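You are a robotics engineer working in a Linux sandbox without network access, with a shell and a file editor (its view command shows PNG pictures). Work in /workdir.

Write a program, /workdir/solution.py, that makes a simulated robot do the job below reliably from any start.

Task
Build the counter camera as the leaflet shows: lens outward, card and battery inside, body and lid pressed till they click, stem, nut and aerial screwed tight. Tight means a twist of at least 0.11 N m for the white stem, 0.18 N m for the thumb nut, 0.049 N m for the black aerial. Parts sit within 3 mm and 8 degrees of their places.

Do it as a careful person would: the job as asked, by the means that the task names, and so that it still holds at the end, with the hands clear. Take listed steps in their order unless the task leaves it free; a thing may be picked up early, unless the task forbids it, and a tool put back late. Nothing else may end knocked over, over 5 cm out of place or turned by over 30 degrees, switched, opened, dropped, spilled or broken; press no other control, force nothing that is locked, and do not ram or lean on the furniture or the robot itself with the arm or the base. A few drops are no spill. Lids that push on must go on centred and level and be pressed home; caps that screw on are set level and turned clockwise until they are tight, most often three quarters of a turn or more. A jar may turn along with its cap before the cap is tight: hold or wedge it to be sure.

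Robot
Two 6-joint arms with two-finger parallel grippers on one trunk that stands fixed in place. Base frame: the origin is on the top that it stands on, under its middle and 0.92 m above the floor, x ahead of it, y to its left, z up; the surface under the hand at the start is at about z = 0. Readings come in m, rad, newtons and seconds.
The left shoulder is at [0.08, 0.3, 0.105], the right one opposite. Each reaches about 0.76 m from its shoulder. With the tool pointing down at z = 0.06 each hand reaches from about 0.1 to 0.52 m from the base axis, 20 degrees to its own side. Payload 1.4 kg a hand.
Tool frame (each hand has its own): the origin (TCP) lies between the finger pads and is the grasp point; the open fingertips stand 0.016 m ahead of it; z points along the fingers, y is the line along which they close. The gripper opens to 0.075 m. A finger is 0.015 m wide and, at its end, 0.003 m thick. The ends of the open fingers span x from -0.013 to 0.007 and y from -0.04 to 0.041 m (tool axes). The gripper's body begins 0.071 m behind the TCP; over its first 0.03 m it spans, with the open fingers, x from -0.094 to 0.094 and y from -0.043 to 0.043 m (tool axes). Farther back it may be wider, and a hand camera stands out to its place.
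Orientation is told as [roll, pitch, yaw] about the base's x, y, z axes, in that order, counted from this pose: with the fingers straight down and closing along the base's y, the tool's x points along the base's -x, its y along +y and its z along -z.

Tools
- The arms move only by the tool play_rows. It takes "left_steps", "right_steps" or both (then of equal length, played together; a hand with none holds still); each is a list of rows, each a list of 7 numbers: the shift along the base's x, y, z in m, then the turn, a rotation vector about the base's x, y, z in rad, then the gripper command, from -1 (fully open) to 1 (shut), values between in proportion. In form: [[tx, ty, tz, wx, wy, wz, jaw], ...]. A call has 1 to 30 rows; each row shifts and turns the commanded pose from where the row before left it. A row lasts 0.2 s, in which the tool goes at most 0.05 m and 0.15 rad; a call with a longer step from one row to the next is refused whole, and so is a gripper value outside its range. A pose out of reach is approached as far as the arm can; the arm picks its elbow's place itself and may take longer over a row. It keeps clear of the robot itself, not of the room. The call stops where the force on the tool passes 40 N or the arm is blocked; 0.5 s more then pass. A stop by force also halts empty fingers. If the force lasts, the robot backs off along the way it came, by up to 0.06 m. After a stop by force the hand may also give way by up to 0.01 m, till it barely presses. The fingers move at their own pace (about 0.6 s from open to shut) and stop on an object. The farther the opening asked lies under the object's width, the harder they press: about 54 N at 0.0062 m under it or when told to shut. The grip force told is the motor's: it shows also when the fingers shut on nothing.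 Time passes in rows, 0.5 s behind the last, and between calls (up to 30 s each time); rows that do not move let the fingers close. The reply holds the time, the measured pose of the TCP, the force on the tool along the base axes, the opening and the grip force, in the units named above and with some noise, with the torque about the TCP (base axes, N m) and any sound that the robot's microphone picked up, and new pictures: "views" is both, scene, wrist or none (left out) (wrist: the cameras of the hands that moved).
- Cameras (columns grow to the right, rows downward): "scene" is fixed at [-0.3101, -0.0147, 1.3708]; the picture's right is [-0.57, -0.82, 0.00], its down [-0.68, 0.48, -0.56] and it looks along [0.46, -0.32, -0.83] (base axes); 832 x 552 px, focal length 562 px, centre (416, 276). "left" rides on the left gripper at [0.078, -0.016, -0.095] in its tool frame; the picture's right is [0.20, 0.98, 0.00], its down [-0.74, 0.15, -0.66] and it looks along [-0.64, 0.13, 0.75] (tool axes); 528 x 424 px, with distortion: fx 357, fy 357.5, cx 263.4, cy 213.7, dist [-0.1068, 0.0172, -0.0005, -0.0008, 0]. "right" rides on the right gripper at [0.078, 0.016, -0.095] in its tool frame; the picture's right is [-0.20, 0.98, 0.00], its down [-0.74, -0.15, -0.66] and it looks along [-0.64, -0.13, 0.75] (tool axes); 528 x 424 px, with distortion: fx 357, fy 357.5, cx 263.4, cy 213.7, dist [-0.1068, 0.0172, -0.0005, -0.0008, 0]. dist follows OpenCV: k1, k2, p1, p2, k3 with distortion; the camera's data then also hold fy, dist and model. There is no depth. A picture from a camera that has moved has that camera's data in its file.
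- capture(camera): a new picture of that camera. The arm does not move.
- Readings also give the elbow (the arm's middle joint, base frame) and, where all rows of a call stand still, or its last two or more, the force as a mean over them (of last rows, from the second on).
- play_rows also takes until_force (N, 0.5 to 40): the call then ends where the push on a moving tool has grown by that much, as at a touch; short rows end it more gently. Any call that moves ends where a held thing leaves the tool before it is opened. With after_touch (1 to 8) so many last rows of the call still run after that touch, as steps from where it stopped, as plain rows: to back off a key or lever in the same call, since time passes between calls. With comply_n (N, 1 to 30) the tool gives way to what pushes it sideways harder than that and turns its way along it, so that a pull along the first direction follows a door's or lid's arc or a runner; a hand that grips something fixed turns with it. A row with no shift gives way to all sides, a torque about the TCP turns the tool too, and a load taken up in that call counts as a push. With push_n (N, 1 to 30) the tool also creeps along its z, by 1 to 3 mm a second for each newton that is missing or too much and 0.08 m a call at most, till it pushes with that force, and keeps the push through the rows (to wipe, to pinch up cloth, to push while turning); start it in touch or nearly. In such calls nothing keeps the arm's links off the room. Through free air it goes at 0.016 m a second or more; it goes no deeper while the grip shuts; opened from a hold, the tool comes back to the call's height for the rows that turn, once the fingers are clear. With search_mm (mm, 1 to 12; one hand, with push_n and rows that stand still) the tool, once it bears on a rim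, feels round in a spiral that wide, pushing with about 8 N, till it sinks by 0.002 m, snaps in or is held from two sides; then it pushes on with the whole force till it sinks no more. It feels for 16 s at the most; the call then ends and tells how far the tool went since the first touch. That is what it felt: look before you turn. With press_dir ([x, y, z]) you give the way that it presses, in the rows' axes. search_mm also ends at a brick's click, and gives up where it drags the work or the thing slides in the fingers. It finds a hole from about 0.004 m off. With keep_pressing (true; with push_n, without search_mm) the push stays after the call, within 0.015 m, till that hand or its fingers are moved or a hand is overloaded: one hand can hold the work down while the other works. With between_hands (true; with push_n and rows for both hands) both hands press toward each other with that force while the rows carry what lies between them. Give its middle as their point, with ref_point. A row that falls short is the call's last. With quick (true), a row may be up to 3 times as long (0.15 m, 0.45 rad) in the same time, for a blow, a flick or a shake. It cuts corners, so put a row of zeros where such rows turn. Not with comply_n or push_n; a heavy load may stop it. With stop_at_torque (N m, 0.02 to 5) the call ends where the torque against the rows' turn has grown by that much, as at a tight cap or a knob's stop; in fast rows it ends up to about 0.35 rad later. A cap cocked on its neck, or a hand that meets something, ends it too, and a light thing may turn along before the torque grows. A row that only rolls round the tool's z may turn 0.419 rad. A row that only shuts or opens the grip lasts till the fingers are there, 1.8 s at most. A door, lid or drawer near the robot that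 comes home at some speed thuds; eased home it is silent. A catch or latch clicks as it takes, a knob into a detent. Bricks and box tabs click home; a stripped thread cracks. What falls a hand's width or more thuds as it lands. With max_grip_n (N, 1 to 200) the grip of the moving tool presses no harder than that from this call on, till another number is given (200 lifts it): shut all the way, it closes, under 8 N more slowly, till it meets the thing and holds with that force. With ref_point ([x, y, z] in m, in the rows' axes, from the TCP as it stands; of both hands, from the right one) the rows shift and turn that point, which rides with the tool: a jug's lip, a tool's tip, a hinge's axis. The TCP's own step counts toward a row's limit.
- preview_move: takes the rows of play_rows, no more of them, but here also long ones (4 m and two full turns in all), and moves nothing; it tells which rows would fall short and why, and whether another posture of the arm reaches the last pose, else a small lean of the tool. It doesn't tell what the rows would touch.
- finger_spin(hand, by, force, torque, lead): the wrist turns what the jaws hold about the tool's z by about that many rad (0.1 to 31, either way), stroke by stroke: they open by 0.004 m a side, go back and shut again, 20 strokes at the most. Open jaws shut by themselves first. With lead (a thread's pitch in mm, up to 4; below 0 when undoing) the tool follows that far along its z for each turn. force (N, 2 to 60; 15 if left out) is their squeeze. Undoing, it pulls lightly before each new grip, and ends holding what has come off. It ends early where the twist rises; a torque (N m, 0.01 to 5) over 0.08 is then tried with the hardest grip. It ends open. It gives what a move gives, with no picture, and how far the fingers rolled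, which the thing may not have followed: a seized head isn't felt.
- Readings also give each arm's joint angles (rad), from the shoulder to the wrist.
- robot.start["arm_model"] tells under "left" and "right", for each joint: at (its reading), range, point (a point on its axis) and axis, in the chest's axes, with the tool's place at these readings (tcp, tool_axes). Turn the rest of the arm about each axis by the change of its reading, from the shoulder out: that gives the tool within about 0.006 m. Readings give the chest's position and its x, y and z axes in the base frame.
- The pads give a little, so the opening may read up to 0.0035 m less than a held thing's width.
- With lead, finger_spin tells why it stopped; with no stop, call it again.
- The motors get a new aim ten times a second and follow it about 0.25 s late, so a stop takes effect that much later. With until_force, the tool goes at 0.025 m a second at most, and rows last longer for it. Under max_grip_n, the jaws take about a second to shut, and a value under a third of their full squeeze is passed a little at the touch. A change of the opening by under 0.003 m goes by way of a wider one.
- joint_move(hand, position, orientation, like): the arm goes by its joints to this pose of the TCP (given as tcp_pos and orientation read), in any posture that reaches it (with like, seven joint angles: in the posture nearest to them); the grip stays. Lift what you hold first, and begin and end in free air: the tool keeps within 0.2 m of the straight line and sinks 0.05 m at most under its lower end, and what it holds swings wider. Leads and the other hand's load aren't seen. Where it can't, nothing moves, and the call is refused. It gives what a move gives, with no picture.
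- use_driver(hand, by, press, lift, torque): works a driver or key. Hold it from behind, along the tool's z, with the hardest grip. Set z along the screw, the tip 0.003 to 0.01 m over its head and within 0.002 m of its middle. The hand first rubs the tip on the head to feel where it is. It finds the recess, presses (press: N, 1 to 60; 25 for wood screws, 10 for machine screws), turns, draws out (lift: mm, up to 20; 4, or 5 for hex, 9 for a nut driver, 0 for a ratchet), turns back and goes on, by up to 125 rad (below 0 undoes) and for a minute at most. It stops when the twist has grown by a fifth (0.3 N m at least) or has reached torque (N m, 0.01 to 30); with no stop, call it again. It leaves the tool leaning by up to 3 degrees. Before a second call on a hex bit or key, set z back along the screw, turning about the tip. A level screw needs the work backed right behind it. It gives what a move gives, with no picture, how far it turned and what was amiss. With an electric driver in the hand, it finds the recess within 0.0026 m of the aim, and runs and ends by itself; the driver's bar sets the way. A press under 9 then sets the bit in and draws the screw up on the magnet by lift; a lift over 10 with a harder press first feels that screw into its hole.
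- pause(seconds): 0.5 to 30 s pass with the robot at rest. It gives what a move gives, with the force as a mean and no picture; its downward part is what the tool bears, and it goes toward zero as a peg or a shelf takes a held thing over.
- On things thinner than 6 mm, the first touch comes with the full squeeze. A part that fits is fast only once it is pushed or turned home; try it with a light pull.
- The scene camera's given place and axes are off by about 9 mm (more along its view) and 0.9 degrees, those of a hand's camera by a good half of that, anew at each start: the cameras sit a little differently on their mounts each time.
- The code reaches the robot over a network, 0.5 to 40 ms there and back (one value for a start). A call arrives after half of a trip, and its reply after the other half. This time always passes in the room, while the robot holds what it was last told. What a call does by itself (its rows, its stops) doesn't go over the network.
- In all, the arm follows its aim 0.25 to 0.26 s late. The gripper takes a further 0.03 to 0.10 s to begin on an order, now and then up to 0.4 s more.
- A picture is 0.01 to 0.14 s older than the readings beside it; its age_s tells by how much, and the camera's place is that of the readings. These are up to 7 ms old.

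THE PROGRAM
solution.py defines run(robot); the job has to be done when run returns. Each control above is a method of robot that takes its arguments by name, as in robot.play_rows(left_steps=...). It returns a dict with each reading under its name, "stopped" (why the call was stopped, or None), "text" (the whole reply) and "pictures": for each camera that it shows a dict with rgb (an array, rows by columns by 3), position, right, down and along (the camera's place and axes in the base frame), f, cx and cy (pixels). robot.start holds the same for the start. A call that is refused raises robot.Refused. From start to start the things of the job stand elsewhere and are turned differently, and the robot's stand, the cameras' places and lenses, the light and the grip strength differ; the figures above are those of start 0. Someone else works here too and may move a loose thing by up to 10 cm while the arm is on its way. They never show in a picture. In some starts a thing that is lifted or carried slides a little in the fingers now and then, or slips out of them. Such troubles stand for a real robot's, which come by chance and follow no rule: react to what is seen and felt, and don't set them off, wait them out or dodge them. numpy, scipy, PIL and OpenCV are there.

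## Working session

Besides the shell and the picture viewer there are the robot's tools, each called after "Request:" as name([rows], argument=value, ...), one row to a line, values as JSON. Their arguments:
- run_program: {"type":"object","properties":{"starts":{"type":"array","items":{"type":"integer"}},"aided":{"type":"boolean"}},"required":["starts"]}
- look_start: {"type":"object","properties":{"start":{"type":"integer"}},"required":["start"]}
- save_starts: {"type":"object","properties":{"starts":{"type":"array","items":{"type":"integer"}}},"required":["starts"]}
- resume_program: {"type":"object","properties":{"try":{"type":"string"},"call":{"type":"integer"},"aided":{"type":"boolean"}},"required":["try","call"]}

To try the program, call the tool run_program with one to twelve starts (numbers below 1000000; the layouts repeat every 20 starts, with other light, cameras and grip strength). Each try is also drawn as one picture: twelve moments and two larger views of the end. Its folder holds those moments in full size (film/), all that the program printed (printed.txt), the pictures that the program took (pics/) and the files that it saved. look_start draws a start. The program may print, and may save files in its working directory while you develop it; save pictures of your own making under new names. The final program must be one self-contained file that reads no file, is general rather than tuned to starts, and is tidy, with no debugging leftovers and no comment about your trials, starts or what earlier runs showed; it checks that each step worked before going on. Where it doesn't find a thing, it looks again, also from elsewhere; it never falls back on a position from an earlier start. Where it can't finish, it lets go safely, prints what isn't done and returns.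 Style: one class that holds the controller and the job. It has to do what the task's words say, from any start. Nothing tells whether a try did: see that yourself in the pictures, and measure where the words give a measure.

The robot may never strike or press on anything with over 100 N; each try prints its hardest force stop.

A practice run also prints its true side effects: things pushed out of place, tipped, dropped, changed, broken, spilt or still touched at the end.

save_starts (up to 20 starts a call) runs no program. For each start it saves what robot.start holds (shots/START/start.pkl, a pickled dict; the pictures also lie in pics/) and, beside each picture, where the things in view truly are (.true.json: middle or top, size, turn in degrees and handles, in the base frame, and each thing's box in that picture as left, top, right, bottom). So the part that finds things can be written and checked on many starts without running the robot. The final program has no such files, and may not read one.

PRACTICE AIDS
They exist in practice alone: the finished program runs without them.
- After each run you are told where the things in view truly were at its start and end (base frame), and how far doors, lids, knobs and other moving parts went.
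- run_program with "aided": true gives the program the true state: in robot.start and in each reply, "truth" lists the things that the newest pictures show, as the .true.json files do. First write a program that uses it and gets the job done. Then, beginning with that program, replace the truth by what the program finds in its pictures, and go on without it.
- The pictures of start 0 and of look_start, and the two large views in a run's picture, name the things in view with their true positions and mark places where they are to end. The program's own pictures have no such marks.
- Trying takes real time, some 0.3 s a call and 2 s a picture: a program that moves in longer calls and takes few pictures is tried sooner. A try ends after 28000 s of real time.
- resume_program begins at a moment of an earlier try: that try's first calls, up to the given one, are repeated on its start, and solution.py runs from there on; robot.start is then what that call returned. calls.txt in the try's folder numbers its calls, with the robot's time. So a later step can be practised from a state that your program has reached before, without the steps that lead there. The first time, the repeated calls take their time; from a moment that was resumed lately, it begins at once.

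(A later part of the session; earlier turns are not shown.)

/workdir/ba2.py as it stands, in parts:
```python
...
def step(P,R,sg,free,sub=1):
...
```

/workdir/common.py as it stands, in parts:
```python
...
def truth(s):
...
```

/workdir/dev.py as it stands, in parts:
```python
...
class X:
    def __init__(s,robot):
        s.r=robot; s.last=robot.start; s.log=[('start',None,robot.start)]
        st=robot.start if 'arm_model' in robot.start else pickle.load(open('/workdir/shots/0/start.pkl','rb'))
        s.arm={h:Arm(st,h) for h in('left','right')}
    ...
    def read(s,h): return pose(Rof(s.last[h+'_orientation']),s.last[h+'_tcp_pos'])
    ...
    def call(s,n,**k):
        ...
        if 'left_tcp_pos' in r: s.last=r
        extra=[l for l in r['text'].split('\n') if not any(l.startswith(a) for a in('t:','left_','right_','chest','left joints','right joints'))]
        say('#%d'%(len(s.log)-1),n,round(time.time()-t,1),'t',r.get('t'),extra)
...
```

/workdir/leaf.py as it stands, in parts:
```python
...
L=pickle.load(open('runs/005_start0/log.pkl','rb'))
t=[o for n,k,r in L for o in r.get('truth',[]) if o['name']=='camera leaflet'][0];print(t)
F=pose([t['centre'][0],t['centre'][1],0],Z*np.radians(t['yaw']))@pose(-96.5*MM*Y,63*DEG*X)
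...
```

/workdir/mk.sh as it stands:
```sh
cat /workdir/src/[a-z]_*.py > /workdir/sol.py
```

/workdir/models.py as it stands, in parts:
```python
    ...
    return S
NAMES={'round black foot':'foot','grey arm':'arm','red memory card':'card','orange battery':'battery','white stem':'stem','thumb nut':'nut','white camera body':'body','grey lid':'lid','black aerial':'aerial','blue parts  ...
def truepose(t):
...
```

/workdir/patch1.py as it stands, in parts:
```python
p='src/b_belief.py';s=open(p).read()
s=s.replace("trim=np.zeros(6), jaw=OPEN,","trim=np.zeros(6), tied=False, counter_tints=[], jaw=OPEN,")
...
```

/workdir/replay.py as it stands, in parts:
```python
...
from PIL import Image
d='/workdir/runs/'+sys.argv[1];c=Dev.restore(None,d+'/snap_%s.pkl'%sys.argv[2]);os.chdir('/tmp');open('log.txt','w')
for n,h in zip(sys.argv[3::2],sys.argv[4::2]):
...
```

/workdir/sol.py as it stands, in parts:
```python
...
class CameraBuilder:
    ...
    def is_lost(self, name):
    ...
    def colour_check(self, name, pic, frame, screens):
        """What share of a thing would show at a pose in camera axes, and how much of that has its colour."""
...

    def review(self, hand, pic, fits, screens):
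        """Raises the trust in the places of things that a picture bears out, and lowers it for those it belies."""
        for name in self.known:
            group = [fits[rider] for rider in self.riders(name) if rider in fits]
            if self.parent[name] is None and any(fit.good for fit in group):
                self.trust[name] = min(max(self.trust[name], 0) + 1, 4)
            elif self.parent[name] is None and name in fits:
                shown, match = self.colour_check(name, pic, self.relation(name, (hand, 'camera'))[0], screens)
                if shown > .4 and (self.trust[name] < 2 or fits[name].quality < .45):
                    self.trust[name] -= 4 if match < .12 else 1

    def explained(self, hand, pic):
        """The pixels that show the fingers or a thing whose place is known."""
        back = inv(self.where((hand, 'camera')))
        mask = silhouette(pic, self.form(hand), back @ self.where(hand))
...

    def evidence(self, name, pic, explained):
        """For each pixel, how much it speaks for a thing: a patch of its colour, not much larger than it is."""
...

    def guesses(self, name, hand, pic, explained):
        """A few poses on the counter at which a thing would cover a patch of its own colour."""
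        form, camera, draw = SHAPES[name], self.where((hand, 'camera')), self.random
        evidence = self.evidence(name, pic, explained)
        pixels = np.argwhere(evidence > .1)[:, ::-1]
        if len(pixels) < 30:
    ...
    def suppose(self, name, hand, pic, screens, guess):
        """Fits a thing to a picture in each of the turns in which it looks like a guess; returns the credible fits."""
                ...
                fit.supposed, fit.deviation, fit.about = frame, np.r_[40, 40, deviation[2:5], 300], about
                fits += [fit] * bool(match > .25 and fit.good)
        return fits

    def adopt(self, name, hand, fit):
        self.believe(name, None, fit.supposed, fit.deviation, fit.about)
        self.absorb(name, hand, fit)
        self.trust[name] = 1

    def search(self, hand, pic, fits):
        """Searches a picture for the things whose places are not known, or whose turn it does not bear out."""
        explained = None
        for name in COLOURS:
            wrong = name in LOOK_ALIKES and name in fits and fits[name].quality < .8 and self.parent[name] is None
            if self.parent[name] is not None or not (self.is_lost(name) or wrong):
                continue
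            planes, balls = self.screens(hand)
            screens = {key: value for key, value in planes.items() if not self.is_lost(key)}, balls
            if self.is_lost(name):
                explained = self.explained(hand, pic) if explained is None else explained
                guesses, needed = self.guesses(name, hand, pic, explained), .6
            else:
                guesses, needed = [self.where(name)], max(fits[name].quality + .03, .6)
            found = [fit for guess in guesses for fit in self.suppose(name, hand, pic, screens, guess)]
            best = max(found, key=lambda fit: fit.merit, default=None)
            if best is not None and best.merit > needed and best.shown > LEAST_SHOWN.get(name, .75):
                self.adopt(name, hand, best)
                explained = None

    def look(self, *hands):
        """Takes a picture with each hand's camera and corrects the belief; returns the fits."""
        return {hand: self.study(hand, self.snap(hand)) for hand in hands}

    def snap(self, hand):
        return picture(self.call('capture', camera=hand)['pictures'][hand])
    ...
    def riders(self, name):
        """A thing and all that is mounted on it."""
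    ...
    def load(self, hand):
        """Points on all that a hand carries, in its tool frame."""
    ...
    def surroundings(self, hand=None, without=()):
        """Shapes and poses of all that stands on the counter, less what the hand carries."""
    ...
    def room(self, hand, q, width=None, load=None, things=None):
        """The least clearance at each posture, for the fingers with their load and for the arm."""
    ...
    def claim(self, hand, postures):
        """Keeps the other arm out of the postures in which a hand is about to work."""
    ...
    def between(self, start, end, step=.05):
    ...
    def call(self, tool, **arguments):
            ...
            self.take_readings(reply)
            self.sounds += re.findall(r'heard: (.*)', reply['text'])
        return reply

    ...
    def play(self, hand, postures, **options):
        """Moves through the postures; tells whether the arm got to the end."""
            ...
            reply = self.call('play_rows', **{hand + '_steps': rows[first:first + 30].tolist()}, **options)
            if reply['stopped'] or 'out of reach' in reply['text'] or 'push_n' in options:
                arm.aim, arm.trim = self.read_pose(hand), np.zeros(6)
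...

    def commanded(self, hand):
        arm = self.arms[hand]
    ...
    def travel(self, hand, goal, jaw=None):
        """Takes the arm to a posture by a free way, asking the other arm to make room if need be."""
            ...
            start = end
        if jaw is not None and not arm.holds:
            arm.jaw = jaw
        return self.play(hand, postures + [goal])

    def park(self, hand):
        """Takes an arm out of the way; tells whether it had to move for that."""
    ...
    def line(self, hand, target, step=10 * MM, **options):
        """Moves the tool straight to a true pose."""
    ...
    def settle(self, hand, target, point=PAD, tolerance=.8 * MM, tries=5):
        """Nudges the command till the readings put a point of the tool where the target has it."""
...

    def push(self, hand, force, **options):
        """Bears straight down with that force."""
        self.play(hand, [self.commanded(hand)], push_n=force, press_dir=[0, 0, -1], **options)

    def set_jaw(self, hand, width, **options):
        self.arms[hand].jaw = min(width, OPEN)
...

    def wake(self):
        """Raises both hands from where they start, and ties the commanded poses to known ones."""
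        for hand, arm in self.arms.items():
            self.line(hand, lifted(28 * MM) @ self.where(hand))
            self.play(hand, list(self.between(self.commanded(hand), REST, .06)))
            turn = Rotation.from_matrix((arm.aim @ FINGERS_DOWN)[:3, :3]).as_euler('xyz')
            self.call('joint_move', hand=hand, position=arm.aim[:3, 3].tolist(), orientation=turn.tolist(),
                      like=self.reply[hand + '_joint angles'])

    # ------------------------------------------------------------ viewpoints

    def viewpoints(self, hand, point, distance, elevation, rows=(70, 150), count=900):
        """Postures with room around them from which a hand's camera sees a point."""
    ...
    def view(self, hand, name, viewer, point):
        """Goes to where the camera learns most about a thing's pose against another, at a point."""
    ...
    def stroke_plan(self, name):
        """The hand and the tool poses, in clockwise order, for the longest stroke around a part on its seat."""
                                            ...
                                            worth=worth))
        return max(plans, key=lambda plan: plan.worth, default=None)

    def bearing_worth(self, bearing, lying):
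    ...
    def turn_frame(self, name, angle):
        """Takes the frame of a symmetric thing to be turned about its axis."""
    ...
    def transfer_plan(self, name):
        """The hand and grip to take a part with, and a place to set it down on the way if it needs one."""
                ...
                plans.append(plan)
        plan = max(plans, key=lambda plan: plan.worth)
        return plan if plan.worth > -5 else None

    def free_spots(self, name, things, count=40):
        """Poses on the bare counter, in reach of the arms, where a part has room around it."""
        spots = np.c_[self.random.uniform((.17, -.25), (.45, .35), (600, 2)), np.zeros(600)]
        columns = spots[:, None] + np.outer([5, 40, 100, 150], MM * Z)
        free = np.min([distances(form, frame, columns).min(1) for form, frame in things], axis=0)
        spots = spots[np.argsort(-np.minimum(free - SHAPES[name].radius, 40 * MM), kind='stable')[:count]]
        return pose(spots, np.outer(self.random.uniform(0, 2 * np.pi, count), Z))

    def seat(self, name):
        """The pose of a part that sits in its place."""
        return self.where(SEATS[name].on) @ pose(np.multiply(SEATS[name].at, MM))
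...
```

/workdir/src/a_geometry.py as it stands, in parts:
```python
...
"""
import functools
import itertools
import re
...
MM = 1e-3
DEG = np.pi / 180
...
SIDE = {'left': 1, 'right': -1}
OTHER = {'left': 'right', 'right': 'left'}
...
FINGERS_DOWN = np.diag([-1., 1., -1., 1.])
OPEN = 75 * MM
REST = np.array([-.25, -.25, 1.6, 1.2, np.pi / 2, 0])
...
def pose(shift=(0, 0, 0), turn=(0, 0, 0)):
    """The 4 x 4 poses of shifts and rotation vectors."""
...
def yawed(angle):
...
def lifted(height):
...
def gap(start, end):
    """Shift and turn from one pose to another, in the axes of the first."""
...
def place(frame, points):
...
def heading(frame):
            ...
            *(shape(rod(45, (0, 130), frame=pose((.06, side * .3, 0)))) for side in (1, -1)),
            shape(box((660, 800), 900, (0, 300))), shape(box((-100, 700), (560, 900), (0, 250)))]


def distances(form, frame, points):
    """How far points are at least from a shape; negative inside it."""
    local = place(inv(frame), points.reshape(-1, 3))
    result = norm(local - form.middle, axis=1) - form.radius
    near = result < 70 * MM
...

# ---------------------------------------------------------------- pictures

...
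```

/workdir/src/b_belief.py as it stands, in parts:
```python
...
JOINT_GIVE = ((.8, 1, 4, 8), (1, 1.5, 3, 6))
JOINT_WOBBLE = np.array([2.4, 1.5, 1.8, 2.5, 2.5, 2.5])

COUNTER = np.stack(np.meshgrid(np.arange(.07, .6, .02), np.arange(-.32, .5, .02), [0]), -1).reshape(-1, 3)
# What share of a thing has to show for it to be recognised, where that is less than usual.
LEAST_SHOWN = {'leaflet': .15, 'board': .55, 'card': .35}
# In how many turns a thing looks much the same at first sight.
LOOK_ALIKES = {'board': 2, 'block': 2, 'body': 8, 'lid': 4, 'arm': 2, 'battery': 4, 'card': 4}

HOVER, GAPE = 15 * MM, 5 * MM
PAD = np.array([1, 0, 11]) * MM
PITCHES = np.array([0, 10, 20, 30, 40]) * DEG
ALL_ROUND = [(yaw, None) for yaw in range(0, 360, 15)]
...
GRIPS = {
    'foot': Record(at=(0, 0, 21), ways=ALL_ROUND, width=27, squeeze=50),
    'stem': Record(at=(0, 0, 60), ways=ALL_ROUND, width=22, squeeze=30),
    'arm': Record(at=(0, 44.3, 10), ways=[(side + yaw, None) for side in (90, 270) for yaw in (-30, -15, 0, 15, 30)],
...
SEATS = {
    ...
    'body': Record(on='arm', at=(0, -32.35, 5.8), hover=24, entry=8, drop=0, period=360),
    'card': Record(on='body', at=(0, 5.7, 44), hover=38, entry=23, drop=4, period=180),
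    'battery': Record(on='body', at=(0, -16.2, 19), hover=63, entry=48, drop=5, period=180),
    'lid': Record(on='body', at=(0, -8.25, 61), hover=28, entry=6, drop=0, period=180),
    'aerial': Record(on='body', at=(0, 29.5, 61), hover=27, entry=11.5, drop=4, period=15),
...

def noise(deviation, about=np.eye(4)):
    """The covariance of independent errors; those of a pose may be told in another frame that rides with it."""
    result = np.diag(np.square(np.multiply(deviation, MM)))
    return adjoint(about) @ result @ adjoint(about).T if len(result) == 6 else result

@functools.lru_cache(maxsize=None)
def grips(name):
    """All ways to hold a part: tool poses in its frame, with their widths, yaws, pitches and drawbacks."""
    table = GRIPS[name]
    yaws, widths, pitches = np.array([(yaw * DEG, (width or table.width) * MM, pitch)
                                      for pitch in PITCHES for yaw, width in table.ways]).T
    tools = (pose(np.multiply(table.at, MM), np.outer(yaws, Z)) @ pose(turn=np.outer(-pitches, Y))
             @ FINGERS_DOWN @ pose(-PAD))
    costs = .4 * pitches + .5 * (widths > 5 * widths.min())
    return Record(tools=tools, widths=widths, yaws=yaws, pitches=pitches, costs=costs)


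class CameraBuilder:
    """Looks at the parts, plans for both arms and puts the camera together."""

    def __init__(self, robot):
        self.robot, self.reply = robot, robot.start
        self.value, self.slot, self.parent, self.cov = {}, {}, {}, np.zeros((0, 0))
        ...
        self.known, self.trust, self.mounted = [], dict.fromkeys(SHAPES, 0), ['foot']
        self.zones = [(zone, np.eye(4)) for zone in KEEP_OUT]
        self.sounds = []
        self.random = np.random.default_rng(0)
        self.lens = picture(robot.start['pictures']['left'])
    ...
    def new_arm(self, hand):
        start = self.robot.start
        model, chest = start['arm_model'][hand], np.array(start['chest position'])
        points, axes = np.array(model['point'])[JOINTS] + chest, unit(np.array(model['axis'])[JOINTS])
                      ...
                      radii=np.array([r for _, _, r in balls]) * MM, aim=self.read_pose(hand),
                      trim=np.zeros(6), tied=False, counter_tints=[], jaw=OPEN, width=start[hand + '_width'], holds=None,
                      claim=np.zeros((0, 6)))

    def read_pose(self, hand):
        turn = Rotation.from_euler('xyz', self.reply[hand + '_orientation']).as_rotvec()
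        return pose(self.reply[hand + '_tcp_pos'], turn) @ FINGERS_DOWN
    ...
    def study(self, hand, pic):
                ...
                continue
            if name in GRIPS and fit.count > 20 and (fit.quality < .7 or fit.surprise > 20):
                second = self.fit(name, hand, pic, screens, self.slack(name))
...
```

```bash
cd /workdir; cp -r src src_old2; cat > patch2.py <<'EOF'
import re
def sub(f,a,b,n=1):
    s=open('src/'+f).read(); assert s.count(a)>=1,(f,a); open('src/'+f,'w').write(s.replace(a,b) if n==0 else s.replace(a,b,n))
def cut(f,a,b,new):
    s=open('src/'+f).read(); i=s.index(a); j=s.index(b,i) if b else len(s); open('src/'+f,'w').write(s[:i]+new+s[j:])
EOF
python3 - <<'EOF'
from patch2 import *
sub('a_geometry.py',"""            shape(box((660, 800), 900, (0, 300))), shape(box((-100, 700), (560, 900), (0, 250)))]
""","""            shape(box((660, 800), 900, (0, 300))), shape(box((-100, 700), (560, 900), (0, 250)))]
# Room in which things may stand that have not been seen yet: the parts, and the leaflet behind them.
UNEXPLORED = [shape(box((100, 700), 600, (0, 115))),
              shape(solid([(x, y, z) for x, z in ((.46, 0), (.58, .27), (.7, .27), (.7, 0)) for y in (-.31, .31)], []))]
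# The low goods on the right, from their near edge on.
GOODS = shape(box((60, 700), (-600, 0), (0, 55)))
""")
sub('b_belief.py',"""JOINT_WOBBLE = np.array([2.4, 1.5, 1.8, 2.5, 2.5, 2.5])
""","""JOINT_WOBBLE = np.array([2.4, 1.5, 1.8, 2.5, 2.5, 2.5])
# How hard the joints pull toward their command, in N m per rad.
STIFFNESS = np.array([80, 80, 80, 40, 10, 10])
""")
sub('b_belief.py',"""'battery': 4, 'card': 4}
""","""'battery': 4, 'card': 4}
# Things of one colour, of which one may be taken for the other.
RIVALS = {'arm': 'lid', 'lid': 'arm'}
""")
sub('b_belief.py',"PAD = np.array([1, 0, 11]) * MM\n","PAD, TIP = np.array([[1, 0, 11], [1.7, 0, 16]]) * MM\n")
sub('b_belief.py',"    'foot': Record(at=(0, 0, 21), ways=ALL_ROUND, width=27, squeeze=50),\n","")
sub('b_belief.py',"at=(0, 5.7, 44), hover=38, entry=23, drop=4,","at=(0, 5.7, 47), hover=35, entry=20, drop=1.5,")
sub('b_belief.py',"at=(0, -16.2, 19), hover=63, entry=48, drop=5,","at=(0, -16.2, 22.5), hover=59.5, entry=44.5, drop=2,")
sub('b_belief.py',"hover=28, entry=6, drop=0,","hover=28, entry=6, drop=2,")
sub('b_belief.py',"""

def noise(""","""LATCHED = ('body', 'lid')


def require(condition, complaint):
    \"\"\"Breaks off a step that did not work.\"\"\"
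    if not condition:
        raise RuntimeError(complaint)


def noise(""")
cut('b_belief.py',"@functools.lru_cache(maxsize=None)\ndef grips","class CameraBuilder",'''@functools.lru_cache(maxsize=None)
def grips(name):
    """All ways to hold a part: tool poses in its frame, with their widths, yaws, pitches and drawbacks."""
    table = GRIPS[name]
    yaws, widths, pitches = np.array([(yaw * DEG, (width or table.width) * MM, pitch)
                                      for pitch in PITCHES for yaw, width in table.ways]).T
    tools = pose(np.multiply(table.at, MM)) @ pointing(yaws, pitches) @ pose(-PAD)
    costs = .4 * pitches + .5 * (widths > 5 * widths.min())
    return Record(tools=tools, widths=widths, yaws=yaws, pitches=pitches, costs=costs)


def pointing(yaws, pitches):
    """Orientations of a tool that points down, leaning toward its camera by the pitches."""
    return yawed(yaws) @ pose(turn=np.outer(-pitches, Y)) @ FINGERS_DOWN


''')
sub('b_belief.py',"""        self.zones = [(zone, np.eye(4)) for zone in KEEP_OUT]
        self.sounds = []
""","""        self.zones = [(zone, np.eye(4)) for zone in KEEP_OUT + UNEXPLORED]
        self.latches, self.done = 0, []
""")
sub('b_belief.py',"if name in GRIPS and fit.count > 20 and","if name not in (hand, 'leaflet') and fit.count > 20 and")
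sub('b_belief.py',"width=start[hand + '_width'], holds=None,\n                      claim=","width=start[hand + '_width'],\n                      holds=None, claim=")

# ---- finding
cut('b_find.py',"    def review(","    def explained(",'''    def review(self, hand, pic, fits, screens):
        """Raises the trust in the places of things that a picture bears out, and lowers it for those it belies."""
        for name in self.known:
            if self.parent[name] is not None:
                continue
            needed = .55 if self.trust[name] >= 2 else RECOGNISED
            if any(fits[rider].good and fits[rider].quality > needed for rider in self.riders(name) if rider in fits):
                self.trust[name] = min(max(self.trust[name], 0) + 1, 4)
            elif name in fits:
                shown, match = self.colour_check(name, pic, self.relation(name, (hand, 'camera'))[0], screens)
                if shown > .4 and (self.trust[name] < 2 or fits[name].quality < .45):
                    self.trust[name] -= 4 if match < .12 else 1

''')
sub('b_belief.py',"# What share of a thing has to show","# What share of a thing's outline has to fit for it to be recognised.\nRECOGNISED = .7\n# What share of a thing has to show")
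cut('b_find.py',"    def explained(","    def evidence(",'''    def settled(self, name):
        """The things whose places stand firm while this one is searched for."""
        return [other for other in self.known if other not in (name, RIVALS.get(name)) and not self.is_lost(other)]

    def explained(self, name, hand, pic):
        """The pixels that show the fingers or a settled thing."""
        back = inv(self.where((hand, 'camera')))
        mask = silhouette(pic, self.form(hand), back @ self.where(hand))
        mask[int(.87 * len(mask)):] = True
        for other in self.settled(name):
            covered = silhouette(pic, SHAPES[other], back @ self.where(other))
            mask[covered] |= likeness(other, pic.tints[covered]) > .3
        return mask

    def may_stand(self, name, frames):
        """Which poses of a thing lie on a free part of the counter."""
        middles = place(frames, SHAPES[name].middle[None])[..., 0, :]
        free = (np.abs(middles[..., 1]) < .55) & (middles[..., 0] > .03) & (middles[..., 0] < .7)
        if name == 'leaflet':
            return free & (frames[..., 0, 1] > .9)
        for other in self.settled(name):
            if other != 'board' and (name, other) != ('card', 'block'):
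                free &= distances(SHAPES[other], self.where(other), middles) > 0
        return free

''')
sub('b_find.py',"def guesses(self, name, hand, pic, explained):","def guesses(self, name, hand, pic):")
sub('b_find.py',"self.evidence(name, pic, explained)\n","self.evidence(name, pic, self.explained(name, hand, pic))\n")
sub('b_find.py',"""                fits += [fit] * bool(match > .25 and fit.good)
        return fits
""","""                if match > .25 and fit.good and (name != 'leaflet' or self.shows_side(pic, fit)):
                    fits.append(fit)
        return fits

    @staticmethod
    def shows_side(pic, fit):
        \"\"\"Whether a fit of the leaflet takes in one of its sides, and not just lines that are printed on it.\"\"\"
        inside, outside = (likeness('leaflet', sample(pic.tints, fit.seen.pixels + k * fit.seen.normal)[:, 0])
                           for k in (-6, 8))
        return (fit.hits & (np.abs(fit.seen.tangent[:, 0]) < .5) & (inside > outside + .3)).sum() > 7
""")
sub('b_find.py',"sample(pic.tints, fit.seen.pixels + k * fit.seen.normal)[:, 0])","sample(pic.tints, fit.seen.pixels + k * fit.seen.normal))")
cut('b_find.py',"    def adopt(",None,'''    def adopt(self, name, hand, fit):
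        """Takes a fit to show where a thing stands; a round foot is taken to have kept its turn."""
        turn = heading(inv(fit.supposed) @ self.where(name)) if name == 'foot' else 0
        self.believe(name, None, fit.supposed, fit.deviation, fit.about)
        self.absorb(name, hand, fit)
        self.turn_frame(name, turn)
        self.trust[name] = 1

    def search(self, hand, pic, fits):
        """Searches a picture for the things whose places are not known, or whose turn it does not bear out."""
        for name in COLOURS:
            askew = name in LOOK_ALIKES and name in fits and fits[name].quality < .8
            if self.parent[name] is not None or not (self.is_lost(name) or askew):
                continue
            planes, balls = self.screens(hand)
            screens = {key: planes[key] for key in self.settled(name) + list(SIDE)}, balls
            guesses = self.guesses(name, hand, pic) if self.is_lost(name) else [self.where(name)]
            found = [fit for guess in guesses for fit in self.suppose(name, hand, pic, screens, guess)]
            best = max(found, key=lambda fit: fit.merit, default=None)
            if best is None or best.merit < RECOGNISED - .05 or best.shown < LEAST_SHOWN.get(name, .75):
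                continue
            middle = place(self.where((hand, 'camera')) @ best.frame, SHAPES[name].middle[None])
            ousted = [other for other in (name, RIVALS.get(name)) if other in self.known and not self.is_lost(other)
                      and distances(SHAPES[other], self.where(other), middle)[0] < 12 * MM]
            if all(other in fits and self.parent[other] is None and best.merit > fits[other].quality for other in ousted):
                self.trust.update(dict.fromkeys(ousted, 0))
                self.adopt(name, hand, best)
''')

# ---- motion
cut('c_motion.py',"    def look(","    def snap(",'''    def look(self, *hands, searching=False):
        """Takes a picture with each hand's camera and corrects the belief; returns the things that it bears out."""
        seen = set()
        for hand in hands:
            pic = self.snap(hand)
            fits = self.study(hand, pic)
            seen |= {name for name, fit in fits.items() if fit.good}
            if searching:
                self.search(hand, pic, fits)
        return seen

''')
sub('c_motion.py',"""            self.sounds += re.findall(r'heard: (.*)', reply['text'])
""","""            sounds = ' '.join(re.findall(r'heard: (.*)', reply['text']))
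            self.latches += sounds.count('snap') - sounds.count('pop')
""")
cut('c_motion.py',"            if reply['stopped'] or 'out of reach'","    def commanded",'''            if re.search('commanded pose|out of reach', reply['text']) or 'push_n' in options:
                arm.aim, arm.trim, arm.tied = self.read_pose(hand), np.zeros(6), False
                if arm.holds and 'left the tool' in reply['text']:
                    self.lose(hand)
                return False
        return True

''')
sub('c_motion.py',"""        if jaw is not None and not arm.holds:
            arm.jaw = jaw
        return self.play(hand, postures + [goal])
""","""        jaw = arm.jaw if arm.holds or jaw is None else jaw
        arm.jaw = max(arm.jaw, jaw)
        if not self.play(hand, postures + [goal]):
            return False
        if not arm.tied:
            self.tie(hand)
        return jaw == arm.jaw or self.set_jaw(hand, jaw)

    def tie(self, hand):
        \"\"\"Makes the commanded pose, which a stop leaves a little uncertain, a known one again.\"\"\"
        arm = self.arms[hand]
        turn = Rotation.from_matrix((arm.aim @ FINGERS_DOWN)[:3, :3]).as_euler('xyz')
        with contextlib.suppress(self.robot.Refused):
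            self.call('joint_move', hand=hand, position=arm.aim[:3, 3].tolist(), orientation=turn.tolist(),
                      like=self.reply[hand + '_joint angles'])
            arm.tied = True
""")
sub('a_geometry.py',"import functools\n","import contextlib\nimport functools\n")
cut('c_motion.py',"    def push(","    def set_jaw",'''    def bear(self, hand, posture, force, point=PAD):
        """Leans the soft arm from a posture so that a point of the tool bears straight down with that force."""
        now = self.chain(hand, posture)
        levers = np.cross(now.axes, place(now.tool, point[None])[0] - now.points)[:, 2]
        self.arms[hand].trim = np.zeros(6)
        self.play(hand, self.between(self.commanded(hand), posture - force * levers / STIFFNESS, .012))

    def ascend(self, hand, height):
        """Raises the tool straight up, and makes up for what it falls short."""
        target = lifted(height) @ self.where(hand)
        self.line(hand, target)
        short = target[2, 3] - self.where(hand)[2, 3]
        if short > 4 * MM:
            self.line(hand, lifted(short) @ target)

''')
cut('c_motion.py',"    def wake(","    # ------------------------------------------------------------ viewpoints",'''    def wake(self):
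        """Raises both hands from where they start and takes them aside."""
        for hand in SIDE:
            self.line(hand, lifted(28 * MM) @ self.where(hand))
            self.play(hand, list(self.between(self.commanded(hand), REST, .06)))
            self.tie(hand)

''')
s=open('src/c_motion.py').read()
s+='''
    def glance(self, interest):
        """Looks from where a free hand sees most of the counter's cells of interest; returns the cells seen."""
        options = []
        for hand, arm in self.arms.items():
            points = self.random.choice(COUNTER, 1500, p=interest / interest.sum())
            mate = self.arms[OTHER[hand]]
            balls = self.posture(OTHER[hand], mate.q)[1]
            for q, camera in list(zip(*self.viewpoints(hand, points, (.24, .36), (45, 85), count=len(points))))[:60]:
                cells = place(inv(camera), COUNTER)
                seen = (np.abs(project(self.lens, cells) - (264, 125)) < (215, 85)).all(1) & (norm(cells, axis=1) < .4)
                seen[seen] = ~behind_balls(cells[seen], np.c_[place(inv(camera), balls), mate.radii])
                way = norm(q - arm.q)
                if way > .2:
                    options.append((interest @ seen / (2 + way) * (.2 if arm.holds else 1), hand, q, seen))
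        for _, hand, q, seen in sorted(options, key=lambda option: -option[0])[:4]:
            if self.travel(hand, q, OPEN):
                self.look(hand, searching=True)
                return seen
        for hand in SIDE:
            self.park(hand)
        return np.zeros(len(COUNTER), bool)

    def find(self, *names):
        """Looks around, first near their last places, till two pictures agree on where each of these things is."""
        unseen = np.ones(len(COUNTER))
        for _ in range(30 + 4 * len(names)):
            missing = [name for name in names if self.trust[self.root(name)] < 2]
            if not missing:
                return
            interest = unseen * (1 if any(map(self.is_lost, missing)) else 1e-3)
            for name in set(missing) & set(self.known):
                away = distances(SHAPES[name], self.where(name), COUNTER)
                near = away < away.min() + 15 * MM
                interest += 8 * unseen * (away < .11) if self.is_lost(name) else 40 * near / near.sum() * unseen ** .3
            for arm in self.arms.values():
                arm.claim = np.zeros((0, 6))
            unseen[self.glance(interest)] *= .25
        raise RuntimeError('found no ' + ' and no '.join(missing))

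    def survey(self):
        """Finds all things of the job, keeping high over the counter till their places are known."""
        with contextlib.suppress(RuntimeError):
            self.find(*SHAPES)
        self.find('leaflet', 'foot', *SEATS)
        edge = min(place(self.where(name), SHAPES[name].corners)[:, 1].min() for name in SEATS) - 30 * MM
        self.zones = [(zone, np.eye(4)) for zone in KEEP_OUT] + [(GOODS, pose(min(edge, -.28) * Y))]
'''
open('src/c_motion.py','w').write(s)
sub('d_plan.py',"self.random.uniform((.17, -.25), (.45, .35)","self.random.uniform((.17, -.17), (.45, .35)")
sub('d_plan.py',"""        plan = max(plans, key=lambda plan: plan.worth)
        return plan if plan.worth > -5 else None
""","""        plan = max(plans, key=lambda plan: plan.worth)
        require(plan.worth > -5, f'no hand gets the {name} to its seat')
        return plan

    def easiest(self, tools, widths, things, costs):
        \"\"\"The hand and the index of the tool pose that is easiest to come down to from above.\"\"\"
        tools = lifted(np.array([0, HOVER, 2.5 * HOVER]))[:, None] @ tools
        ease = np.array([self.ease(hand, tools, widths, things) for hand in SIDE])
        require(ease.max() > 0, 'no hand has room to get there')
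        way = np.array([norm(gap(self.where(hand), tools[0])[:, 3:], axis=1) for hand in SIDE])
        side, choice = np.unravel_index(np.where(ease > 0, ease - costs - .05 * way, -9).argmax(), ease.shape)
        return list(SIDE)[side], choice
""")
sub('d_plan.py',"""        return max(plans, key=lambda plan: plan.worth, default=None)
""","""        require(plans, f'no hand has room to turn the {name}')
        return max(plans, key=lambda plan: plan.worth)
""")
EOF
cat > src/e_job.py <<'EOF'

    # ------------------------------------------------------------ handling

    def headroom(self, name, tool):
        """How far open fingers at a tool pose have to rise to be well clear of a part."""
        top = place(self.where(name), SHAPES[name].corners)[:, 2].max()
        return np.clip(top - place(tool, PAD[None])[0, 2] + 1.4 * HOVER, HOVER, 3 * HOVER)

    def arrive(self, hand, tools, jaw=None):
        """Travels to the first of the tool poses, and keeps the other arm clear of them all."""
        postures = self.joints_for(hand, tools)[0]
        self.claim(hand, postures)
        require(self.travel(hand, postures[0], jaw), f'the {hand} arm found no free way')

    def confirm(self, name, hand):
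        """Looks at a part that a hand is about to touch; if it is not there, it has to be found anew."""
        if name not in self.look(hand, searching=True):
            self.trust[self.root(name)] = min(self.trust[self.root(name)], 1)
            raise RuntimeError(f'the {name} was not where it had been seen')

    def grasp(self, hand, name, choice):
        """Comes down on a part and shuts the fingers on it in one of its grips."""
        arm, ways = self.arms[hand], grips(name)
        grip, width = ways.tools[choice], ways.widths[choice]
        planned = self.where(name)
        rise = self.headroom(name, planned @ grip)
        self.arrive(hand, lifted(np.array([rise, 0])) @ planned @ grip, min(width + 2 * GAPE + 6 * MM, OPEN))
        self.loosen(self.root(name), (1, 1, 0, 0, 0, 10))
        self.confirm(name, hand)
        if norm(gap(planned @ grip, self.where(name) @ grip) * (1, 1, 1, .05, .05, .05)) > 12 * MM:
            raise RuntimeError(f'the {name} has moved')
        self.line(hand, lifted(rise) @ self.where(name) @ grip)
        require(self.line(hand, self.where(name) @ grip, until_force=15), f'the fingers met something at the {name}')
        self.confirm(name, hand)
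        self.settle(hand, self.where(name) @ grip, tolerance=1.2 * MM)
        self.set_jaw(hand, 0, max_grip_n=GRIPS[name].squeeze)
        if not -4.5 * MM < arm.width - width < 2.5 * MM:
            self.set_jaw(hand, width + 2 * GAPE)
            self.trust[self.root(name)] = 1
            raise RuntimeError(f'the fingers missed the {name}')

    def pick(self, hand, name, choice):
        """Takes a part and lifts it; the pads centre it and set it square."""
        self.grasp(hand, name, choice)
        grip, pad = grips(name).tools[choice], pose(PAD)
        slip = gap(pad, self.relation(name, hand)[0] @ grip @ pad) * (1, 0, 1, 0, 1, 0)
        self.believe(name, hand, pad @ pose(slip[:3], slip[3:]) @ inv(grip @ pad), IN_HAND, grip @ pad)
        self.arms[hand].holds = name
        self.ascend(hand, 2 * HOVER)

    def let_go(self, hand, parent):
        """Opens the fingers a little; the part stays with the parent."""
        arm = self.arms[hand]
        name, arm.holds = arm.holds, None
        self.hand_over(name, parent)
        self.set_jaw(hand, arm.width + GAPE + 2 * MM)

    def withdraw(self, hand, name):
        self.ascend(hand, self.headroom(name, self.where(hand)))

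    def ground(self, name, deviation):
        """Believes a part to stand on the counter, straight under where it was."""
        frame = self.where(name)
        self.believe(name, None, pose(frame[:3, 3] * (1, 1, 0), heading(frame) * Z), deviation)

    def lose(self, hand):
        """Notes that a part has slipped out of a hand."""
        name, self.arms[hand].holds = self.arms[hand].holds, None
        self.ground(name, ON_COUNTER)
        self.trust[name] = 0
        raise RuntimeError(f'the {name} slipped out of the fingers')

    def put_down(self, hand, spot):
        """Sets the held part down on the counter."""
        name = self.arms[hand].holds
        self.arrive(hand, lifted(np.array([2 * HOVER, 0])) @ spot @ inv(self.value[name]))
        self.look(hand)
        self.line(hand, lifted(-1.5 * MM) @ spot @ inv(self.value[name]), until_force=10)
        self.let_go(hand, None)
        self.ground(name, (3, 3, .3, 2, 2, 50))
        self.withdraw(hand, name)

    def fetch(self, name):
        """Gets a part into a hand in a way that suits its seat; returns that hand."""
        for _ in range(3):
            if self.parent[name] in SIDE:
                break
            self.find(name, 'foot')
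            plan = self.transfer_plan(name)
            self.pick(plan.hand, name, plan.choice)
            if plan.relay is not None:
                self.put_down(plan.hand, plan.relay)
        require(self.parent[name] in SIDE, f'no grip on the {name} suits its seat')
        return self.parent[name]

    # ------------------------------------------------------------ fitting

    def held_over(self, hand, rises):
        """Tool poses that hold the hand's part at these heights over its seat."""
        name = self.arms[hand].holds
        return self.seat(name) @ lifted(rises) @ inv(self.value[name])

    def rise(self, name):
        return gap(self.seat(name), self.where(name))[2]

    def approach(self, hand):
        """Carries the held part over its seat, turned the easiest way; returns the hands whose cameras watch."""
        arm = self.arms[hand]
        name, seat = arm.holds, SEATS[arm.holds]
        rises = np.array([seat.hover, seat.entry, seat.drop]) * MM
        turns = np.arange(0, 360, seat.period) * DEG
        tools = self.seat(name) @ lifted(rises)[:, None] @ yawed(turns) @ inv(self.value[name])
        ease = self.ease(hand, tools, arm.width + GAPE, self.surroundings(hand))
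        twist = np.abs(self.joints_for(hand, tools[0])[0][:, 5])
        self.turn_frame(name, -turns[(ease - .1 * twist).argmax()])
        self.arrive(hand, self.held_over(hand, rises))
        self.loosen(name, IN_HAND, inv(self.value[name]) @ pose(PAD))
        self.look(hand)
        mouth = place(self.seat(name), np.array([[*GRIPS[name].at[:2], seat.entry]]) * MM)[0]
        return [hand] + [OTHER[hand]] * self.view(OTHER[hand], name, seat.on, mouth)

    def watch(self, name, cameras):
        """Looks at a part and at what has been built so far; both have to be where they are believed to be."""
        seen = self.look(*cameras)
        if not seen & set(self.mounted) - {name}:
            self.trust['foot'] = min(self.trust['foot'], 1)
            raise RuntimeError('the foot was not where it had been seen')
        return name in seen

    def line_up(self, hand, cameras):
        """Brings the held part to rest just over the mouth of its seat, by what the cameras see."""
        name = self.arms[hand].holds
        entry = SEATS[name].entry * MM
        for clear in (7 * MM, 3 * MM, 3 * MM):
            require(self.watch(name, cameras), f'the {name} was not seen in the fingers')
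            miss = gap(self.seat(name) @ lifted(entry), self.where(name))
            if norm(miss[:2]) < .8 * MM and miss[2] < 5 * MM and norm(miss[3:]) < .025:
                break
            target = self.held_over(hand, entry + clear)
            if abs(miss[2] - clear) > 2 * MM:
                self.line(hand, target, 4 * MM)
            self.settle(hand, target, self.value[name][:3, 3], clear / 5, 3)

    def feel_in(self, hand):
        """Bears lightly on the mouth of the seat, and feels around on it if need be; tells whether the part sank in."""
        arm = self.arms[hand]
        name = arm.holds
        entry = SEATS[name].entry * MM
        for depth in (3 * MM, 5 * MM):
            self.line(hand, self.held_over(hand, entry - depth), 2 * MM)
            if self.rise(name) < entry - 3 * MM:
                return True
            level = self.joints_for(hand, self.held_over(hand, self.rise(name)), arm.q)[0]
            arm.trim = (arm.trim + .9 * (level - arm.q)).clip(-.025, .025)
        self.play(hand, [self.commanded(hand)], push_n=4, press_dir=[0, 0, -1], search_mm=4)
        return self.rise(name) < entry - 3 * MM

    def lower(self, hand, cameras):
        """Lets the held part down into its seat."""
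        name = self.arms[hand].holds
        seat = SEATS[name]
        for _ in range(4):
            self.line_up(hand, cameras)
            if self.feel_in(hand):
                if self.rise(name) > seat.drop * MM + MM:
                    self.line(hand, self.held_over(hand, seat.drop * MM), 3 * MM, until_force=12)
                self.look(*cameras)
                if self.rise(name) < max(seat.drop + 3.5, .5 * seat.entry) * MM:
                    return
            self.arms[hand].trim = np.zeros(6)
            self.line(hand, self.held_over(hand, seat.entry * MM + 5 * MM))
            self.loosen(name, IN_HAND, inv(self.value[name]) @ pose(PAD))
            self.loosen('foot', (2, 2, 0, 0, 0, 20))
        raise RuntimeError(f'the {name} did not go into its seat')

    def take_seated(self, name, rise, deviation):
        """Believes a part to be centred on its seat; only the stem's frame and the arm are free to turn there."""
        seat = SEATS[name]
        turn = heading(inv(self.seat(name)) @ self.where(name)) * (name in ('stem', 'arm'))
        relative = yawed(turn) @ pose(np.multiply(seat.at, MM)) @ lifted(rise)
        self.believe(name, seat.on, relative, deviation, BOSS if name == 'arm' else np.eye(4))

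    def install(self, name):
        """Fetches a part, puts it into its seat and lets go of it."""
        if name in self.mounted:
            return
        hand = self.fetch(name)
        self.find('foot')
        cameras = self.approach(hand)
        self.lower(hand, cameras)
        if name == 'body':
            require(self.press(hand, PAD, 1), 'the body did not click')
        self.let_go(hand, SEATS[name].on)
        self.take_seated(name, np.clip(self.rise(name), 0, SEATS[name].drop * MM),
                         (.3, .3, 1, 70, 20, 60) if name == 'arm' else (.3, .3, 2.5, 8, 8, 8))
        self.mounted.append(name)
        self.withdraw(hand, name)
        self.look(*cameras)

    # ------------------------------------------------------------ latches

    def press(self, hand, point, latches):
        """Bears down harder and harder till so many latches have been heard to take; tells whether they have."""
        posture = self.arms[hand].q
        for force in (4, 8, 12, 16, 20, 25):
            if self.latches >= latches:
                break
            self.bear(hand, posture, force, point)
        self.bear(hand, self.arms[hand].q, 0)
        return self.latches >= latches

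    def press_lid(self):
        """Presses the middle of the lid with the tips of the shut fingers, which cannot pry at the body."""
        yaws, pitches = np.array(list(itertools.product(np.arange(12) * 30 * DEG, PITCHES))).T
        touches = lifted(SHAPES['lid'].corners[:, 2].max()) @ pointing(yaws, pitches) @ pose(-TIP)
        hand, choice = self.easiest(self.where('lid') @ touches, MM, self.surroundings(without=LATCHED), pitches)
        touch = touches[choice]
        self.arrive(hand, lifted(np.array([HOVER, 0])) @ self.where('lid') @ touch, 0)
        self.confirm('lid', hand)
        self.line(hand, lifted(3 * MM) @ self.where('lid') @ touch)
        self.settle(hand, lifted(2 * MM) @ self.where('lid') @ touch, TIP, 2 * MM, 3)
        self.line(hand, lifted(-MM) @ self.where('lid') @ touch)
        self.press(hand, TIP, len(LATCHED))
        self.ascend(hand, 2 * HOVER)

    def rearm(self, name, latches):
        """Lifts a part a little, without which a latch that has let go does not take again, and presses it back."""
        ways = grips(name)
        hand, choice = self.easiest(self.where(name) @ ways.tools, ways.widths + 2 * GAPE,
                                    self.surroundings(without=LATCHED), ways.costs)
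        self.grasp(hand, name, choice)
        posture, height = self.arms[hand].q, self.where(hand)[2, 3]
        for force in range(3, 8):
            self.bear(hand, posture, -force)
            if self.where(hand)[2, 3] > height + 2.5 * MM:
                break
        for force in (0, 4, 8):
            if self.latches < latches:
                self.bear(hand, posture, force)
        self.bear(hand, self.arms[hand].q, 0)
        self.set_jaw(hand, ways.widths[choice] + 2 * GAPE)
        self.withdraw(hand, name)

    def latch(self):
        """Sees to it that the body and the lid, as far as they are on, have clicked and not come loose since."""
        names = [name for name in LATCHED if name in self.mounted]
        if self.latches < len(names):
            self.find('foot')
            if 'lid' in names:
                self.press_lid()
        if self.latches < len(names):
            self.rearm(names[-1], len(names))
        require(self.latches >= len(names), 'a latch did not take')

    # ------------------------------------------------------------ screwing

    def ring(self, name, plan, rises):
        """The tool poses of a stroke around a part at these heights over its seat, and their postures."""
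        tools = pose(self.seat(name)[:3, 3]) @ lifted(rises * np.ones(len(plan.tools))) @ plan.tools
        return tools, self.joints_for(plan.hand, tools)[0]

    def stroke(self, name, plan, squeeze):
        """Grips a part, turns it clockwise and goes back open; tells whether the twist stopped it at once."""
        hand, width = plan.hand, GRIPS[name].width * MM
        rise = np.clip(self.rise(name), 0, 8 * MM)
        tools, postures = self.ring(name, plan, rise - np.linspace(0, MM, len(plan.tools)))
        self.settle(hand, tools[0], tolerance=1.2 * MM, tries=3)
        self.set_jaw(hand, 0, max_grip_n=squeeze)
        require(abs(self.arms[hand].width - width) < 5 * MM, f'the fingers missed the {name}')
        self.play(hand, postures[1:], stop_at_torque=1.5 * THREADS[name].tight)
        stiff = 'torque' in (self.reply['stopped'] or '')
        reached = norm(postures - self.arms[hand].q, axis=1).argmin()
        self.set_jaw(hand, width + 2 * GAPE)
        self.play(hand, self.ring(name, plan, rise)[1][reached::-1])
        self.loosen(name, (0, 0, .7, 0, 0, 0))
        self.loosen('foot', (1, 1, 0, 0, 0, 20))
        if name == 'nut':
            self.loosen('arm', (0, 0, 0, 20, 5, 100), BOSS)
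        return stiff and reached < 4

    def screw(self, name):
        """Turns a part, stroke by stroke, till it is down and the twist tells twice running that it is tight."""
        self.find('foot')
        plan = self.stroke_plan(name)
        hand, door, over = plan.hand, plan.door, self.ring(name, plan, plan.over)[0]
        self.arrive(hand, np.concatenate([over[[door]], self.ring(name, plan, 0)[0]]),
                    GRIPS[name].width * MM + 2 * GAPE + 2 * MM)
        cameras = [hand] + [OTHER[hand]] * self.view(OTHER[hand], name, SEATS[name].on, self.seat(name)[:3, 3])
        self.watch(name, cameras)
        require(self.line(hand, self.ring(name, plan, self.rise(name))[0][door], until_force=15),
                f'the fingers met something at the {name}')
        self.play(hand, self.ring(name, plan, self.rise(name))[1][door::-1])
        tight, turned = 0, 0
        for _ in range(45):
            stiff = self.stroke(name, plan, THREADS[name].squeeze * np.clip(turned / (2 * np.pi), 1, 2))
            self.watch(name, cameras)
            down = self.rise(name) < 1.5 * MM
            tight = tight + 1 if stiff and down else 0
            turned += down * len(plan.tools) * 15 * DEG
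            if tight == 2:
                break
        self.play(hand, self.ring(name, plan, 0)[1][:door + 1])
        self.ascend(hand, plan.over)
        require(tight == 2, f'the {name} did not come tight')
        for part in ['arm'] * (name == 'nut') + [name]:
            self.take_seated(part, 0, (.3, .3, .5, 8, 8, 30 if part == 'arm' else 8))

    # ------------------------------------------------------------ the job

    def back_off(self):
        """Lifts any hand that is down among the things, opening it first unless it carries a part."""
        for hand, arm in self.arms.items():
            if min(self.room(hand, arm.q))[0] < 12 * MM:
                arm.trim = np.zeros(6)
                if not arm.holds and arm.jaw < arm.width - MM:
                    self.set_jaw(hand, arm.width + 2 * GAPE)
                self.ascend(hand, 2 * HOVER)
            arm.claim = np.zeros((0, 6))

    def persist(self, step, *arguments, tries=7):
        """Does a step, and begins it anew from free air each time that it breaks off."""
        for _ in range(tries):
            try:
                return step(*arguments)
            except (RuntimeError, self.robot.Refused) as setback:
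                print('Trying again:', setback)
            with contextlib.suppress(RuntimeError, self.robot.Refused):
                self.back_off()
        raise RuntimeError('too many setbacks')

    def assemble(self, name):
        """Does the leaflet's step for one part."""
        if name == 'arm':
            self.choose_bearing()
        self.persist(self.install, name)
        if name in THREADS:
            self.persist(self.screw, name)
        self.persist(self.latch)
        self.done.append(name)

    def stand_back(self):
        """Sets down whatever is still in a hand and takes both arms out of the way."""
        for hand, arm in self.arms.items():
            with contextlib.suppress(RuntimeError, self.robot.Refused):
                if arm.holds:
                    name, things = arm.holds, self.surroundings(hand)
                    spots = self.free_spots(name, things)
                    self.put_down(hand, spots[self.ease(hand, spots[None] @ inv(self.value[name]), arm.width, things).argmax()])
            with contextlib.suppress(RuntimeError, self.robot.Refused):
                self.park(hand)

    def build(self):
        """Does the whole job, or as much of it as can be done, and says what is left."""
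        try:
            self.wake()
            self.survey()
            for name in SEATS:
                self.assemble(name)
            print('The camera is built.')
        except (RuntimeError, self.robot.Refused) as reason:
            print(f'Giving up: {reason}. Not done:', ', '.join(name for name in SEATS if name not in self.done))
        self.stand_back()


def run(robot):
    CameraBuilder(robot).build()
EOF
cat > devx.py <<'EOF'
"""development hooks: logging, truth, overlays, snapshots"""
import os
os.environ.setdefault('OMP_NUM_THREADS','1');os.environ.setdefault('OPENBLAS_NUM_THREADS','1')
import sys,pickle,time,traceback,builtins
sys.path.insert(0,'/workdir')
import sol
from sol import *
cv2.setNumThreads(1)
np.set_printoptions(linewidth=220,suppress=True,precision=1)
NAMES={'round black foot':'foot','grey arm':'arm','red memory card':'card','orange battery':'battery','white stem':'stem','thumb nut':'nut','white camera body':'body','grey lid':'lid','black aerial':'aerial','blue parts board':'board','blue parts block':'block','camera leaflet':'leaflet'}
def say(*a):
    with open('log.txt','a') as f: builtins.print(*a,file=f)
def _print(*a):
    say('PRINT',*a)
    if not str(a[0]).startswith('Trying'):builtins.print(*a)
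sol.print=_print
def tpose(t): return pose(t['centre'],Z*np.radians(t['yaw']))@lifted(-t['size'][2]/2)
class Dev(CameraBuilder):
    n=0;truth={};t=0;pics=True
    def call(s,tool,**k):
        try:r=super().call(tool,**k)
        except s.robot.Refused as e:
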